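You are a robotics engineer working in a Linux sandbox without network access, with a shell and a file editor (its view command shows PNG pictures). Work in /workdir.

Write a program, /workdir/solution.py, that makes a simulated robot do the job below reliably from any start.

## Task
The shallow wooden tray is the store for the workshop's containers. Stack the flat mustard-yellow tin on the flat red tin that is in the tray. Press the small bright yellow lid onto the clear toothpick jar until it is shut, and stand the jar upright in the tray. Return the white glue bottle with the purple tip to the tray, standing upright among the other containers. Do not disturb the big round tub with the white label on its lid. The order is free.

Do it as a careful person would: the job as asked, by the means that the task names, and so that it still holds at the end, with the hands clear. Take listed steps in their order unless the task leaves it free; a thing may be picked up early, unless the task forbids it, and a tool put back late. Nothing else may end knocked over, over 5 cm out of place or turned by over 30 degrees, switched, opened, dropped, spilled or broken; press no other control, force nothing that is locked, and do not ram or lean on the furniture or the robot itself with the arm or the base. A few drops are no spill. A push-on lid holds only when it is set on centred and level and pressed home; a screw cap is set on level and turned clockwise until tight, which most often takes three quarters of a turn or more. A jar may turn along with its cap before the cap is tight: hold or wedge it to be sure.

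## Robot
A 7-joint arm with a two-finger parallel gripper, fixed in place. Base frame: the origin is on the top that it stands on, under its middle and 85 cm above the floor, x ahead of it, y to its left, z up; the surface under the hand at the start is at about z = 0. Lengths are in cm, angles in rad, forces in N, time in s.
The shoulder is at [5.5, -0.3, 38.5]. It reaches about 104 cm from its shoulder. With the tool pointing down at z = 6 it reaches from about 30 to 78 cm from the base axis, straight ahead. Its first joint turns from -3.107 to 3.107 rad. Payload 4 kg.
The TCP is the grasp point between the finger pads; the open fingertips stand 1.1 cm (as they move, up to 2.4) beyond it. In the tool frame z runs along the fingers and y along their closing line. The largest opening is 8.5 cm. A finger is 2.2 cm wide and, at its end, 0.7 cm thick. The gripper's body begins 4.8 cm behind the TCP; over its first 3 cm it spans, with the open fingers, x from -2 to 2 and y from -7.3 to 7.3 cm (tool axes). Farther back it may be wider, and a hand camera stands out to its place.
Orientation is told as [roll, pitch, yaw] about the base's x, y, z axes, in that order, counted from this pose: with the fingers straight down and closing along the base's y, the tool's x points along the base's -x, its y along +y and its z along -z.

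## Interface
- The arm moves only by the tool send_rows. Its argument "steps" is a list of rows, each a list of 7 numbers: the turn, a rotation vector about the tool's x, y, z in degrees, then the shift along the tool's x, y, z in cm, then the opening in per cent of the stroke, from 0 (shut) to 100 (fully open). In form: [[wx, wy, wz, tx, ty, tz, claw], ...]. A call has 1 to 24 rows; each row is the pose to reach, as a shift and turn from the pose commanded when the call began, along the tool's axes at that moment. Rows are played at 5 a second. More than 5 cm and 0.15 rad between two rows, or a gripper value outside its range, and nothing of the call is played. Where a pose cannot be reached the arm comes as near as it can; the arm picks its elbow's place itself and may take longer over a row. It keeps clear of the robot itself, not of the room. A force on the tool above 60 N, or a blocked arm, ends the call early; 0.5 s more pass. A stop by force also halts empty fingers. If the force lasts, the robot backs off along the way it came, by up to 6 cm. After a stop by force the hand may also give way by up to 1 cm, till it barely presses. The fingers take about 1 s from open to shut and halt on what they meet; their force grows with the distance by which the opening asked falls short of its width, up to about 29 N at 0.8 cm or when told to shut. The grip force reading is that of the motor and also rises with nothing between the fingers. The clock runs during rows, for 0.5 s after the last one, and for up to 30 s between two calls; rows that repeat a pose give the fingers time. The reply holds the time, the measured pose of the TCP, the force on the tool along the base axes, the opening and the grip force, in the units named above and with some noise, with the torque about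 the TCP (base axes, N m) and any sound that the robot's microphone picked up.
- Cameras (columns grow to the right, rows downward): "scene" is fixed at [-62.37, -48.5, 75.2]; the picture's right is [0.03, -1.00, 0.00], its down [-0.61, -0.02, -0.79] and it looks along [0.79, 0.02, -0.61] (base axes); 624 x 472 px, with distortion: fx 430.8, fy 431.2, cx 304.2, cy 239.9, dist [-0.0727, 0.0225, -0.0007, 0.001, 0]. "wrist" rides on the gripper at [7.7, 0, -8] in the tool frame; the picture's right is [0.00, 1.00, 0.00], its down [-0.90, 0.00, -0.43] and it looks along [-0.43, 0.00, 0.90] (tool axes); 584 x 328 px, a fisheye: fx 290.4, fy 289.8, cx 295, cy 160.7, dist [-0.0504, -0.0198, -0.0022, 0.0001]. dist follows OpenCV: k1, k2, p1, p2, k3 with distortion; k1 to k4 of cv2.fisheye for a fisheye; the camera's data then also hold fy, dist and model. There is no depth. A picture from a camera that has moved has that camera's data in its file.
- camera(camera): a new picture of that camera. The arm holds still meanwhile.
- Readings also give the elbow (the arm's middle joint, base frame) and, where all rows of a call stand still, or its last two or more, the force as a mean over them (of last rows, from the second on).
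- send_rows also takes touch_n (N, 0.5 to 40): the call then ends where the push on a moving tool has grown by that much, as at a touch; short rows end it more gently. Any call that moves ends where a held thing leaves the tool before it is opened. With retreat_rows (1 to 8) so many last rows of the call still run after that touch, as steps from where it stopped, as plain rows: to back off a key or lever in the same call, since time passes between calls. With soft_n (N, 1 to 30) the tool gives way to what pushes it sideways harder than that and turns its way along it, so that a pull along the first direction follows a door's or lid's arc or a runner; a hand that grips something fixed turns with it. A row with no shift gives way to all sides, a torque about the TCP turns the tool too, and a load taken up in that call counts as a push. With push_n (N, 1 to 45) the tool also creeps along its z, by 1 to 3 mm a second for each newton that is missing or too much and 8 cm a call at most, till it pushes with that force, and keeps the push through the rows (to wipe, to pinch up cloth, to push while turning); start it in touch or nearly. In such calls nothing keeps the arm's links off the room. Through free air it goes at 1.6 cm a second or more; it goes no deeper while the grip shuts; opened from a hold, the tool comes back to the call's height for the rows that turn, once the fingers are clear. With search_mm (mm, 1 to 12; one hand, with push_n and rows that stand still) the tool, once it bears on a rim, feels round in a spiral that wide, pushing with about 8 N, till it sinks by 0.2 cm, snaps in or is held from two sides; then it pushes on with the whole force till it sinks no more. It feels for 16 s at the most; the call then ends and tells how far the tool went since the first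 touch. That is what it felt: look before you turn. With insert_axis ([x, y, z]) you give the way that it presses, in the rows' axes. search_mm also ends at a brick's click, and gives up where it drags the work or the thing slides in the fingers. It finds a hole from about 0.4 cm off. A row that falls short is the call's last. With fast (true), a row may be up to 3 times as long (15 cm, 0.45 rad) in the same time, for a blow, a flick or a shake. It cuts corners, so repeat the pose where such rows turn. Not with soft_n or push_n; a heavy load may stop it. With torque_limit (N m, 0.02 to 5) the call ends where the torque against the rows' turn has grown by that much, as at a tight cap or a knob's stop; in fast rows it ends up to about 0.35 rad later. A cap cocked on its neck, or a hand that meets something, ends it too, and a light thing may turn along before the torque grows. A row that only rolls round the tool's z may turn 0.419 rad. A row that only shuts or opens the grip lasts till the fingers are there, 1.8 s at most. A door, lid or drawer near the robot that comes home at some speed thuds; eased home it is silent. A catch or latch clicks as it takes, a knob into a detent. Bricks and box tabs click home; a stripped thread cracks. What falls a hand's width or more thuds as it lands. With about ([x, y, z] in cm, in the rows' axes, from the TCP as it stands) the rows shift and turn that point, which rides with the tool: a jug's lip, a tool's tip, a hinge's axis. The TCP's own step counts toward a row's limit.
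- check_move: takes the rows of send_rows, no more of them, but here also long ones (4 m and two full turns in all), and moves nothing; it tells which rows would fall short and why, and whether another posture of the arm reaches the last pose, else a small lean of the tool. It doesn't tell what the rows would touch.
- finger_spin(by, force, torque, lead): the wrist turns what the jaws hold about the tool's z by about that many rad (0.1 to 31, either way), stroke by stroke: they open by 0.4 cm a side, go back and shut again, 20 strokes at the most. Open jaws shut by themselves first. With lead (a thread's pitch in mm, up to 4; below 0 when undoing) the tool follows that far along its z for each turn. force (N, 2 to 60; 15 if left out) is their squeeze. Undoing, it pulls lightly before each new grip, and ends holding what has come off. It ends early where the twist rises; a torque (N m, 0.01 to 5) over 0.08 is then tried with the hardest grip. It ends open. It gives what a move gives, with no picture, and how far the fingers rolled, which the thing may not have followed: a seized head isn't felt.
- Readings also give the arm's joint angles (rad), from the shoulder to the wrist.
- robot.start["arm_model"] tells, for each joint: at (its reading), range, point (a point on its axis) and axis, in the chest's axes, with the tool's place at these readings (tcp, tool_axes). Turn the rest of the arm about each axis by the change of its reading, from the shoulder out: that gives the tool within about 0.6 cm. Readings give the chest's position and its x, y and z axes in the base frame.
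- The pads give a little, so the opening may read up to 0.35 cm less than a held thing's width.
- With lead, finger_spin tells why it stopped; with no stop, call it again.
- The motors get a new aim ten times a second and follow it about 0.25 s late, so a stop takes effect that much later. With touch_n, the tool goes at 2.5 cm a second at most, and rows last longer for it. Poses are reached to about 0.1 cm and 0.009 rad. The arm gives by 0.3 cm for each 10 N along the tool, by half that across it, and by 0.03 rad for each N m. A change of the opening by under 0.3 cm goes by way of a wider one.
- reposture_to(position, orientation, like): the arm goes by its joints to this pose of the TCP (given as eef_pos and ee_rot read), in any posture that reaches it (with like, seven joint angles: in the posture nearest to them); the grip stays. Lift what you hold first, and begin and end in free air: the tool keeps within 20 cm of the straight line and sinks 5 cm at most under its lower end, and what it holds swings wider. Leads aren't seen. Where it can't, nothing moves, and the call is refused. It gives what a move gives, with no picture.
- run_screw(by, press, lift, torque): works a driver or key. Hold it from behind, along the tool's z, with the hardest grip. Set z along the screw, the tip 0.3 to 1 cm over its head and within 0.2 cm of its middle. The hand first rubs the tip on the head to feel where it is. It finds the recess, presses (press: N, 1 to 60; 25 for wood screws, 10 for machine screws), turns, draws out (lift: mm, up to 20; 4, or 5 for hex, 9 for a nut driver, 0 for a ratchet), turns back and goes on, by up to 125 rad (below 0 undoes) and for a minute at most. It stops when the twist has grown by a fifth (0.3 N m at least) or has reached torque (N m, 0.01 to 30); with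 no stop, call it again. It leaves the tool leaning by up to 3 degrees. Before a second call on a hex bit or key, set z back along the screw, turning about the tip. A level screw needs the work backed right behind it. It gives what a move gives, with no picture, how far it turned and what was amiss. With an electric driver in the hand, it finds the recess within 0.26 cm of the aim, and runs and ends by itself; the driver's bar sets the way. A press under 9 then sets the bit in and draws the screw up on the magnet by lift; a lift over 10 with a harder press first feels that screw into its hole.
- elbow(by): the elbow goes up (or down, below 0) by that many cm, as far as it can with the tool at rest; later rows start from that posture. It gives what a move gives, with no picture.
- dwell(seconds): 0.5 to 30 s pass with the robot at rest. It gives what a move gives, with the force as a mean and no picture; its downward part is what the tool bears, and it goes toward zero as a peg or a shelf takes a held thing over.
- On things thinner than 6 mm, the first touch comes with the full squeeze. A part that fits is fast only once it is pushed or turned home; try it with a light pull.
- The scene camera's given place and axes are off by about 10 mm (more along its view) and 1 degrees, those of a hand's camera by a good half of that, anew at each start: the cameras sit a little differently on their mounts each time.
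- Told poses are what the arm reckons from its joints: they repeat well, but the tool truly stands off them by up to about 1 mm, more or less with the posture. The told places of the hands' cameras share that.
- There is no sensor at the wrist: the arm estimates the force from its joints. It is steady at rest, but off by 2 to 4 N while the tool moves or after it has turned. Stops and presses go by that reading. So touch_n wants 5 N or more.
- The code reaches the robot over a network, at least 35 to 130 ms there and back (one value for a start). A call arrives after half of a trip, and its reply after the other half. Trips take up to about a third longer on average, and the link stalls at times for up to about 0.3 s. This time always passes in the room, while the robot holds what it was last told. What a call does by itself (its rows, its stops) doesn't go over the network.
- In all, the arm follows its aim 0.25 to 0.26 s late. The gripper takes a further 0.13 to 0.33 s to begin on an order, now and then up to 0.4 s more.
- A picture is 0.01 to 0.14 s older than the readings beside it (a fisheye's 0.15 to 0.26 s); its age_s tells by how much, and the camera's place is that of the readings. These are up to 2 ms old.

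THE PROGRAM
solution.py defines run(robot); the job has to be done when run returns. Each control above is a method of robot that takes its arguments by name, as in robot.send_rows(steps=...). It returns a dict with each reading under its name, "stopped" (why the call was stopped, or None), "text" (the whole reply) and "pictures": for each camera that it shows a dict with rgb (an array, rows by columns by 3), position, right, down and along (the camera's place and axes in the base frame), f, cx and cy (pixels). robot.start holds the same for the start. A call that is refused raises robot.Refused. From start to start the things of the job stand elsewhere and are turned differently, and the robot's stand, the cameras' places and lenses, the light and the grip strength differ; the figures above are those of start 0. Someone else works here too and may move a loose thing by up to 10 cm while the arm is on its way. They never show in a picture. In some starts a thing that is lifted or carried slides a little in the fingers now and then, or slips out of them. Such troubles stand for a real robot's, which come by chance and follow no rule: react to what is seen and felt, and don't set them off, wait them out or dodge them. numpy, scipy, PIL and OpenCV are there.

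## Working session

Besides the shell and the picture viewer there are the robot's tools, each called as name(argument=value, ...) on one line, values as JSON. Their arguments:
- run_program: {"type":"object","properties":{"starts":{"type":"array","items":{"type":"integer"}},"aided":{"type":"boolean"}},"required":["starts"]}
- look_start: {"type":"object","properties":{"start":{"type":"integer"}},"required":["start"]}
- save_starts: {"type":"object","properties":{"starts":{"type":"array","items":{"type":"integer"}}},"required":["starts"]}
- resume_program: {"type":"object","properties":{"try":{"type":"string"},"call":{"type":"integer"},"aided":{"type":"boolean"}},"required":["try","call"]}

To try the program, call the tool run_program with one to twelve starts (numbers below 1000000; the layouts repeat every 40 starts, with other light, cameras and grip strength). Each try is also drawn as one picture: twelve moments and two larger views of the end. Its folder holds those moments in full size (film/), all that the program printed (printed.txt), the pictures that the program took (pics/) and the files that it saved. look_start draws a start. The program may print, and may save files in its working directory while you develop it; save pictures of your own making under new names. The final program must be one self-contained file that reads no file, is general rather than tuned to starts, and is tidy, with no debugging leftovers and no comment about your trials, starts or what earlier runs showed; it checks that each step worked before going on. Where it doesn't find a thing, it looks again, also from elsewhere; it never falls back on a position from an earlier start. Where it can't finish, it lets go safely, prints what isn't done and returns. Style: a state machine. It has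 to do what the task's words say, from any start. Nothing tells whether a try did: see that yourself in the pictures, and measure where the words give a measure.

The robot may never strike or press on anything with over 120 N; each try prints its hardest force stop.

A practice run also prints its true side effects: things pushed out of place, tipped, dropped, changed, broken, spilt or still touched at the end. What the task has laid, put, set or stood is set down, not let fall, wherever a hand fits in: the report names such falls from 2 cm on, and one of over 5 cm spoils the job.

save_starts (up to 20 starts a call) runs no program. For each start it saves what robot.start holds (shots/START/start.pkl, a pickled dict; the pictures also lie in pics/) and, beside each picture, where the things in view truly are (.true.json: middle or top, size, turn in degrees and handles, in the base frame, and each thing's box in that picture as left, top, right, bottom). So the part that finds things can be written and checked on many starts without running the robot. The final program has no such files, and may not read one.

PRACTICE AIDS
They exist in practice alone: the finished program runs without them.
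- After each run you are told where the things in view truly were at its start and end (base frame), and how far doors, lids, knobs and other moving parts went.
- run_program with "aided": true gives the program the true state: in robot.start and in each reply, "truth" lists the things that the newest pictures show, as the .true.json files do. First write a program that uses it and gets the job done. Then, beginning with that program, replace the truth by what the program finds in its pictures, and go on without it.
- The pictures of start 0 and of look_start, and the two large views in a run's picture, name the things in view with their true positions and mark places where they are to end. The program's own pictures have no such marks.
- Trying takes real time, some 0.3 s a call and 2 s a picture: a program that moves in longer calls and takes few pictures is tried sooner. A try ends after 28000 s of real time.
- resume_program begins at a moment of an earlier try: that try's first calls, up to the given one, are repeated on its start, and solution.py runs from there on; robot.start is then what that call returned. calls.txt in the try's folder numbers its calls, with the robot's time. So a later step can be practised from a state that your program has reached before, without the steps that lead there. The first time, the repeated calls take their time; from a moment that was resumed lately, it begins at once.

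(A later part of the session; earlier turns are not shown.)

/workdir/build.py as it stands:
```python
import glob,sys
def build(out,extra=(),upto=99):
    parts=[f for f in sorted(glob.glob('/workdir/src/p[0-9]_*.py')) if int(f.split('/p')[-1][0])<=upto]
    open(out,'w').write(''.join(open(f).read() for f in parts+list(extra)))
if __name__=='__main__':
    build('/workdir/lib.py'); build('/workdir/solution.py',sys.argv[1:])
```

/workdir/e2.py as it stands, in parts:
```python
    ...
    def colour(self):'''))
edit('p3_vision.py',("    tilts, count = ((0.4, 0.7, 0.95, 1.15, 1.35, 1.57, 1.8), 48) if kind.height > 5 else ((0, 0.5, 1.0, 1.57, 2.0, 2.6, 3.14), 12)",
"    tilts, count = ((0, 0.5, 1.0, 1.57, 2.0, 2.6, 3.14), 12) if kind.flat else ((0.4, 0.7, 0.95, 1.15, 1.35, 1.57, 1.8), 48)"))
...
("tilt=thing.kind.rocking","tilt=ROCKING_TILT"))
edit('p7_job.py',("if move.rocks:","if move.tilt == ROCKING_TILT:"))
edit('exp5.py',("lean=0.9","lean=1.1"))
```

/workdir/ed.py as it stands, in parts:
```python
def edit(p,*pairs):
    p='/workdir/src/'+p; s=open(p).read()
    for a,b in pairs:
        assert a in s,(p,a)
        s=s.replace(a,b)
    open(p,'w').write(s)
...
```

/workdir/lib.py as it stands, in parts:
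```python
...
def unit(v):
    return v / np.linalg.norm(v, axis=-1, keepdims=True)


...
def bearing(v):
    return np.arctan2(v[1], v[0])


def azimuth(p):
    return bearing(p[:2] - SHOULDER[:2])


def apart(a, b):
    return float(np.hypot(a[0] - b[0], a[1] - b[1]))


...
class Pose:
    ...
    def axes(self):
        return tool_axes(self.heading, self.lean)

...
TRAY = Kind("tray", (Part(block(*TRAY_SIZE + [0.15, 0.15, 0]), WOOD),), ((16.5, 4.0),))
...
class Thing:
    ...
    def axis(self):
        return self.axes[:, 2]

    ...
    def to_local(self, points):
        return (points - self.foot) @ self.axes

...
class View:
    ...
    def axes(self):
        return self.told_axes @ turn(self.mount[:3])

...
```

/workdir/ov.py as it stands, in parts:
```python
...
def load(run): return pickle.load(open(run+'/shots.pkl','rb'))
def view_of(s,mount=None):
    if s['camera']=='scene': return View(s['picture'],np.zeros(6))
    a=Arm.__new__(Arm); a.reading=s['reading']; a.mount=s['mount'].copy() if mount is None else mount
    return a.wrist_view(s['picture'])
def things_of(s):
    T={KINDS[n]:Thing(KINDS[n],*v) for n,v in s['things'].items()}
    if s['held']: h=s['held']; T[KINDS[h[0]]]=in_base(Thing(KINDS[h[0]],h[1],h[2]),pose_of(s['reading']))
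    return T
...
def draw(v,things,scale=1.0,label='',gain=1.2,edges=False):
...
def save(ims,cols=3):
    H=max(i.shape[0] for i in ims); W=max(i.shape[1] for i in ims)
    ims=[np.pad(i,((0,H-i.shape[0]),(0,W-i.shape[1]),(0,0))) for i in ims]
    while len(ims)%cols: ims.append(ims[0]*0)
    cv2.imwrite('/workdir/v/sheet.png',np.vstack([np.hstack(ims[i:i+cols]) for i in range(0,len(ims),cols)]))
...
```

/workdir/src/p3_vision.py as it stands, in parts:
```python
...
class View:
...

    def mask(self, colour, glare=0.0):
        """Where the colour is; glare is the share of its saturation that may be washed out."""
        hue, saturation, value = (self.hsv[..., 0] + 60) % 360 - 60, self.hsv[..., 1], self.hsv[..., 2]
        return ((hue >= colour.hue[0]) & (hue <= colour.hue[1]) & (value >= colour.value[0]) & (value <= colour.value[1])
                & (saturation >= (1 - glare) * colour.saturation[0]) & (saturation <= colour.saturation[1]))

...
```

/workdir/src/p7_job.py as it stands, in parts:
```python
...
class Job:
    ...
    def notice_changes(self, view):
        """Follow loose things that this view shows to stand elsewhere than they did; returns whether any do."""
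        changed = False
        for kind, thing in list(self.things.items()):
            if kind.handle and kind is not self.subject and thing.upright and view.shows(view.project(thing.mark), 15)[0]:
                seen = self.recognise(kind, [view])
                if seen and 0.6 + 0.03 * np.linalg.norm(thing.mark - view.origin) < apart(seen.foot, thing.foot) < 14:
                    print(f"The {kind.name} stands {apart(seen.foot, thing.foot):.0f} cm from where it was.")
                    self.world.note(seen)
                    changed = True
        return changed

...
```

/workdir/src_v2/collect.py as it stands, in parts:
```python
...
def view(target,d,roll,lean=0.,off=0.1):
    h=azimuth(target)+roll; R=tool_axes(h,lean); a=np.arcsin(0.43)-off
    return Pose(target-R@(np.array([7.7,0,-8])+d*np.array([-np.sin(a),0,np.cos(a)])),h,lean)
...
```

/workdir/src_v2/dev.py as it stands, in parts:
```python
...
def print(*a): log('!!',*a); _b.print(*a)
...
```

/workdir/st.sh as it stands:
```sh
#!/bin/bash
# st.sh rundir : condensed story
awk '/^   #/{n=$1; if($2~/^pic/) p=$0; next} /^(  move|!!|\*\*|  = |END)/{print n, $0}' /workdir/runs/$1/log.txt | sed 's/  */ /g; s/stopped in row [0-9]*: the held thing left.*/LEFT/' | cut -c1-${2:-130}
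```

View /workdir/v/sheet.png

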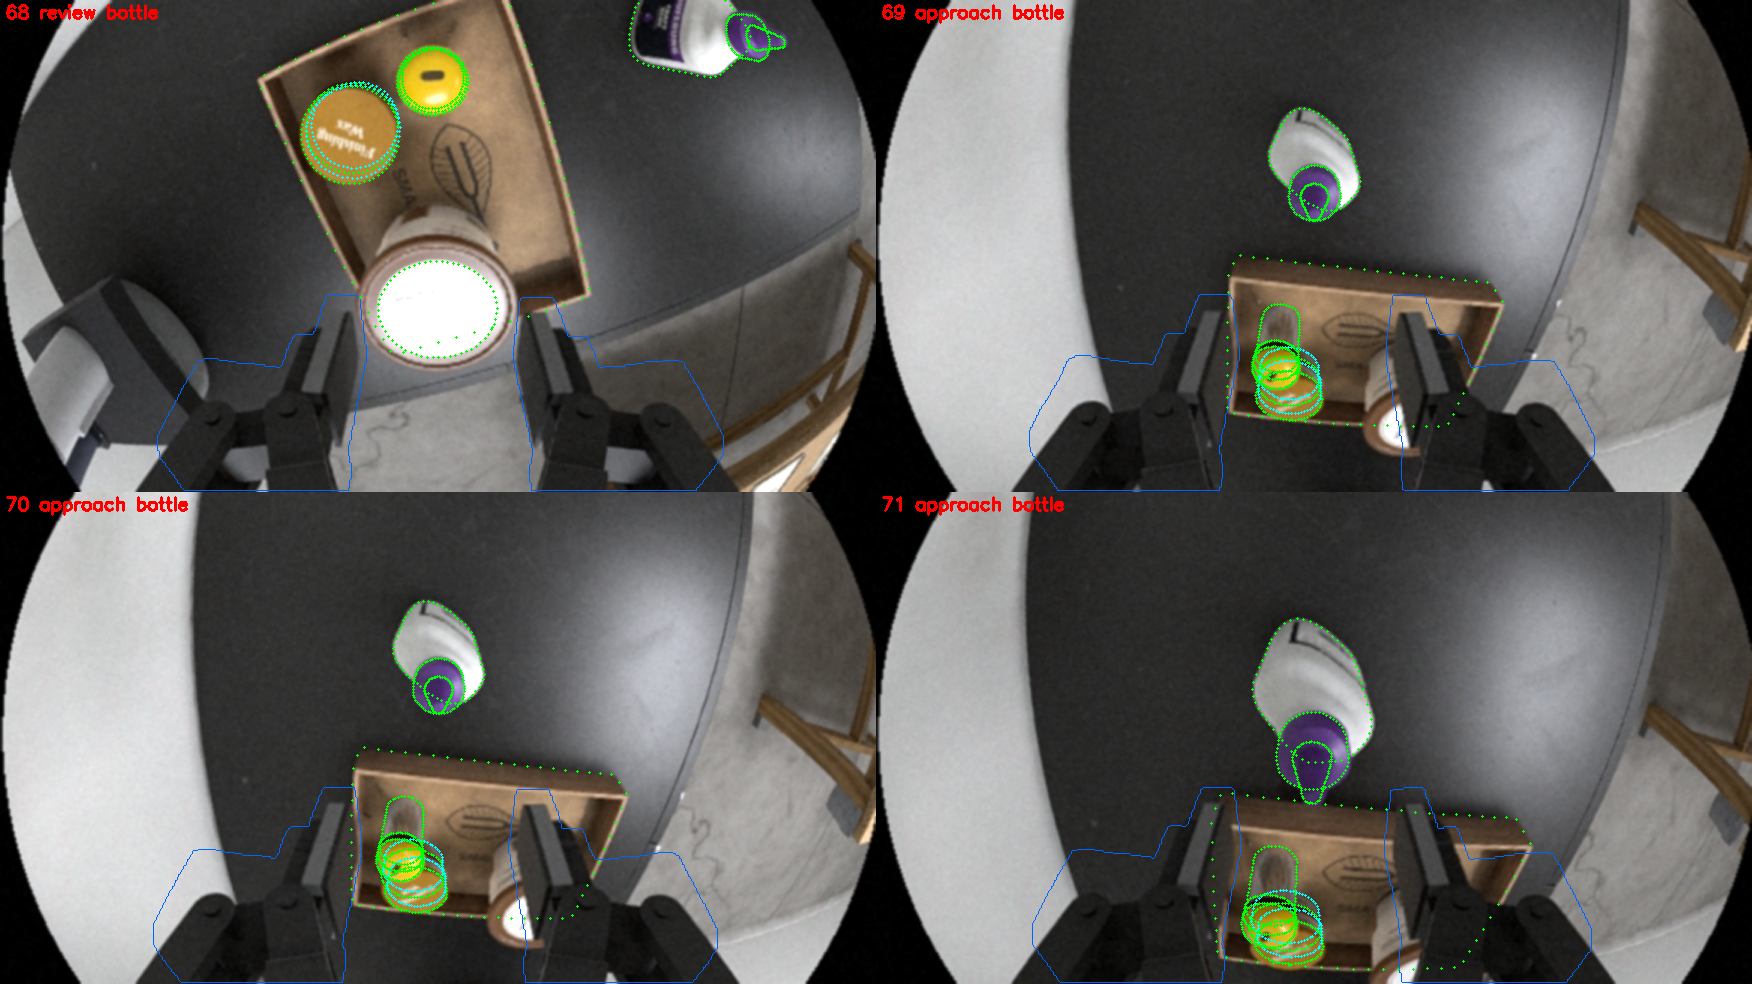

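```bash
cd /workdir && cat ed.py && python - <<'E'
from ed import *
edit('p7_job.py',("""                if seen and 0.6 + 0.03 * np.linalg.norm(thing.mark - view.origin) < apart(seen.foot, thing.foot) < 14:
""","""                if seen and view.differ(thing.mark, seen.mark) and apart(seen.foot, thing.foot) < 14:
"""))
edit('p3_vision.py',("""    def mask(self, colour, glare=0.0):""","""    def differ(self, a, b):
        \"\"\"Whether two places lie on clearly different sight lines; a single view tells nothing of depth.\"\"\"
        sight = a - self.origin
        return np.linalg.norm(np.cross(unit(sight), b - a)) > 0.5 + 0.025 * np.linalg.norm(sight)

    def mask(self, colour, glare=0.0):"""))
E
./st.sh 025_start128 | tail -22; ./st.sh 025_start131 | tail -14
```

```text
def edit(p,*pairs):
    p='/workdir/src/'+p; s=open(p).read()
    for a,b in pairs:
        assert a in s,(p,a)
        s=s.replace(a,b)
    open(p,'w').write(s)
def between(p,a,b,new):
    p='/workdir/src/'+p; s=open(p).read(); i=s.index(a); j=s.index(b,i) if b else len(s)
    open(p,'w').write(s[:i]+new+s[j:])
#182 = shut jar [ 20.95 -28.09 0. ] tilt0.00 err[-0.05 0.01]
#182 move shut jar h6.8 w4.4 o6.6 l0.0 r0.00 -> [ 11.25 -55.09 0.4 ] tilt0.0 homeTrue
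#189 = shut jar [ 20.94 -28.03 0. ] tilt0.00 err[-0.06 0.07]
#200 ** DROP shut jar [11.15 -3.27 6.71] 0.0
#203 !! carry: left the tool
#207 ** moved mustard tin [18.8, -45.6, 4.2] [18.5, -45.4, 4.2] 0
#211 = shut jar [ 19.83 -52.24 1.92] tilt0.87 err[-0.06 -0. ]
#217 !! choose: no way is found to move the shut jar
#217 move bottle h14.1 w2.9 o5.1 l0.0 r-0.35 -> [ 13.25 -54.29 0.4 ] tilt0.0 homeTrue
#224 = bottle [ 7.27 -67.42 0. ] tilt0.00 err[-0.03 -0.02]
#230 ** DROP bottle [ -4.66 -17.38 3.72] 0.0
#233 !! carry: left the tool
#243 = bottle [ 7.24 -67.35 0. ] tilt0.00 err[-0.06 -0.05]
#249 move bottle h14.1 w2.9 o5.1 l0.0 r0.00 -> [ 13.25 -54.29 0.4 ] tilt0.0 homeTrue
#256 = bottle [ 7.26 -67.39 0. ] tilt0.00 err[-0.04 -0.09]
#263 !! The mustard tin stands 2 cm from where it was.
#270 !! The mustard tin stands 2 cm from where it was.
#270 = bottle [ 13.32 -54.27 0.4 ] tilt0.00 err[ 0.02 -0.07]
#270 !! choose: no way is found to move the shut jar
#279 !! choose: no way is found to move the shut jar
#280 !! Not done: the shut jar does not stand in the tray.
#280 END ['shut jar'] 38 s cpu 507 s
#299 = bottle [ 45.13 -63.78 0. ] tilt0.00 err[0.13 0.12]
#315 = bottle [ 43.92 -32.32 0.4 ] tilt0.00 err[0.12 0.08]
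#315 !! choose: no way is found to move the shut jar
#315 move mustard tin h2.1 w7.1 o8.5 l-0.1 r-0.52 -> [ 38.67 -25.74 3. ] tilt0.0 homeTrue
#323 = mustard tin [ 57. -45.82 0. ] tilt0.00 err[0.1 0.18]
#333 ** true slide mustard tin [-0.21 -0.02 0.01] tilt 1
#335 ** true slide mustard tin [-0.15 -0.16 0.03] tilt 1
#337 ** true slide mustard tin [-0.18 -0.18 0.04] tilt 0
#338 = red tin [ 38.7 -25.61 0.4 ] tilt0.00 err[0.1 0.19]
#345 = mustard tin [ 38.84 -25.53 3. ] tilt0.00 err[0.14 0.17]
#345 !! choose: no way is found to move the shut jar
#351 !! choose: no way is found to move the shut jar
#352 !! Not done: the shut jar does not stand in the tray.
#352 END ['shut jar'] 69 s cpu 636 s
```

```bash
cd /workdir && python build.py && python - <<'E'
from ov import *
ims=[]
for r in ('025_start128','025_start131'):
    S=load('runs/'+r)
    for i in (len(S)-3,len(S)-2,len(S)-1):
        ims.append(draw(view_of(S[i]),things_of(S[i]).values(),1.0,f"{r} {i}"))
    T=things_of(S[-1]); tr=T[TRAY]
    for k,t in T.items(): print(k.name,tr.to_local(t.foot),t.axis@tr.axes,round(t.tilt,2))
    print(tr.foot,bearing(tr.axes[:,0]),azimuth(tr.foot))
save(ims)
E
./st.sh 025_start131 | grep -n "shut jar" | head
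```

```text
tray [0. 0. 0.] [0. 0. 1.] 0.0
tub [-6.61  2.45  0.4 ] [0. 0. 1.] 0.0
red tin [6.94 4.44 0.4 ] [0. 0. 1.] 0.0
mustard tin [6.55 4.72 3.  ] [0. 0. 1.] 0.0
bottle [ 1.37 -4.28  0.4 ] [0. 0. 1.] 0.0
shut jar [ 7.88 -2.24  1.92] [0.66 0.38 0.65] 0.87
[ 11.96 -49.99   0.  ] -0.00146678691739656 -1.452181942690789
tray [0. 0. 0.] [0. 0. 1.] 0.0
tub [-6.61  2.47  0.4 ] [0. 0. 1.] 0.0
red tin [7.03 4.49 0.4 ] [0. 0. 1.] 0.0
mustard tin [7.19 4.45 3.  ] [0. 0. 1.] 0.0
bottle [ 5.95 -3.94  0.4 ] [0. 0. 1.] 0.0
shut jar [-4.27 -4.11  2.55] [-0.94 -0.34  0.  ] 1.57
[ 36.93 -33.76   0.  ] 0.7889508181409093 -0.8292079925373519
23:#138 = shut jar [ 27.44 -11.45 0. ] tilt0.00 err[0.04 0.15]
24:#138 move shut jar h6.8 w4.4 o6.6 l-0.1 r0.00 -> [ 40.05 -37.85 0.4 ] tilt0.0 homeTrue
25:#145 = shut jar [ 27.39 -11.42 0. ] tilt0.00 err[-0.01 0.18]
26:#157 ** DROP shut jar [ 7.58 -4.04 6.76] 0.0
28:#169 = shut jar [ 43.96 -35.37 2.38] tilt1.51 err[0.15 0.15]
29:#176 !! choose: no way is found to move the shut jar
55:#315 !! choose: no way is found to move the shut jar
63:#345 !! choose: no way is found to move the shut jar
64:#351 !! choose: no way is found to move the shut jar
65:#352 !! Not done: the shut jar does not stand in the tray.
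```

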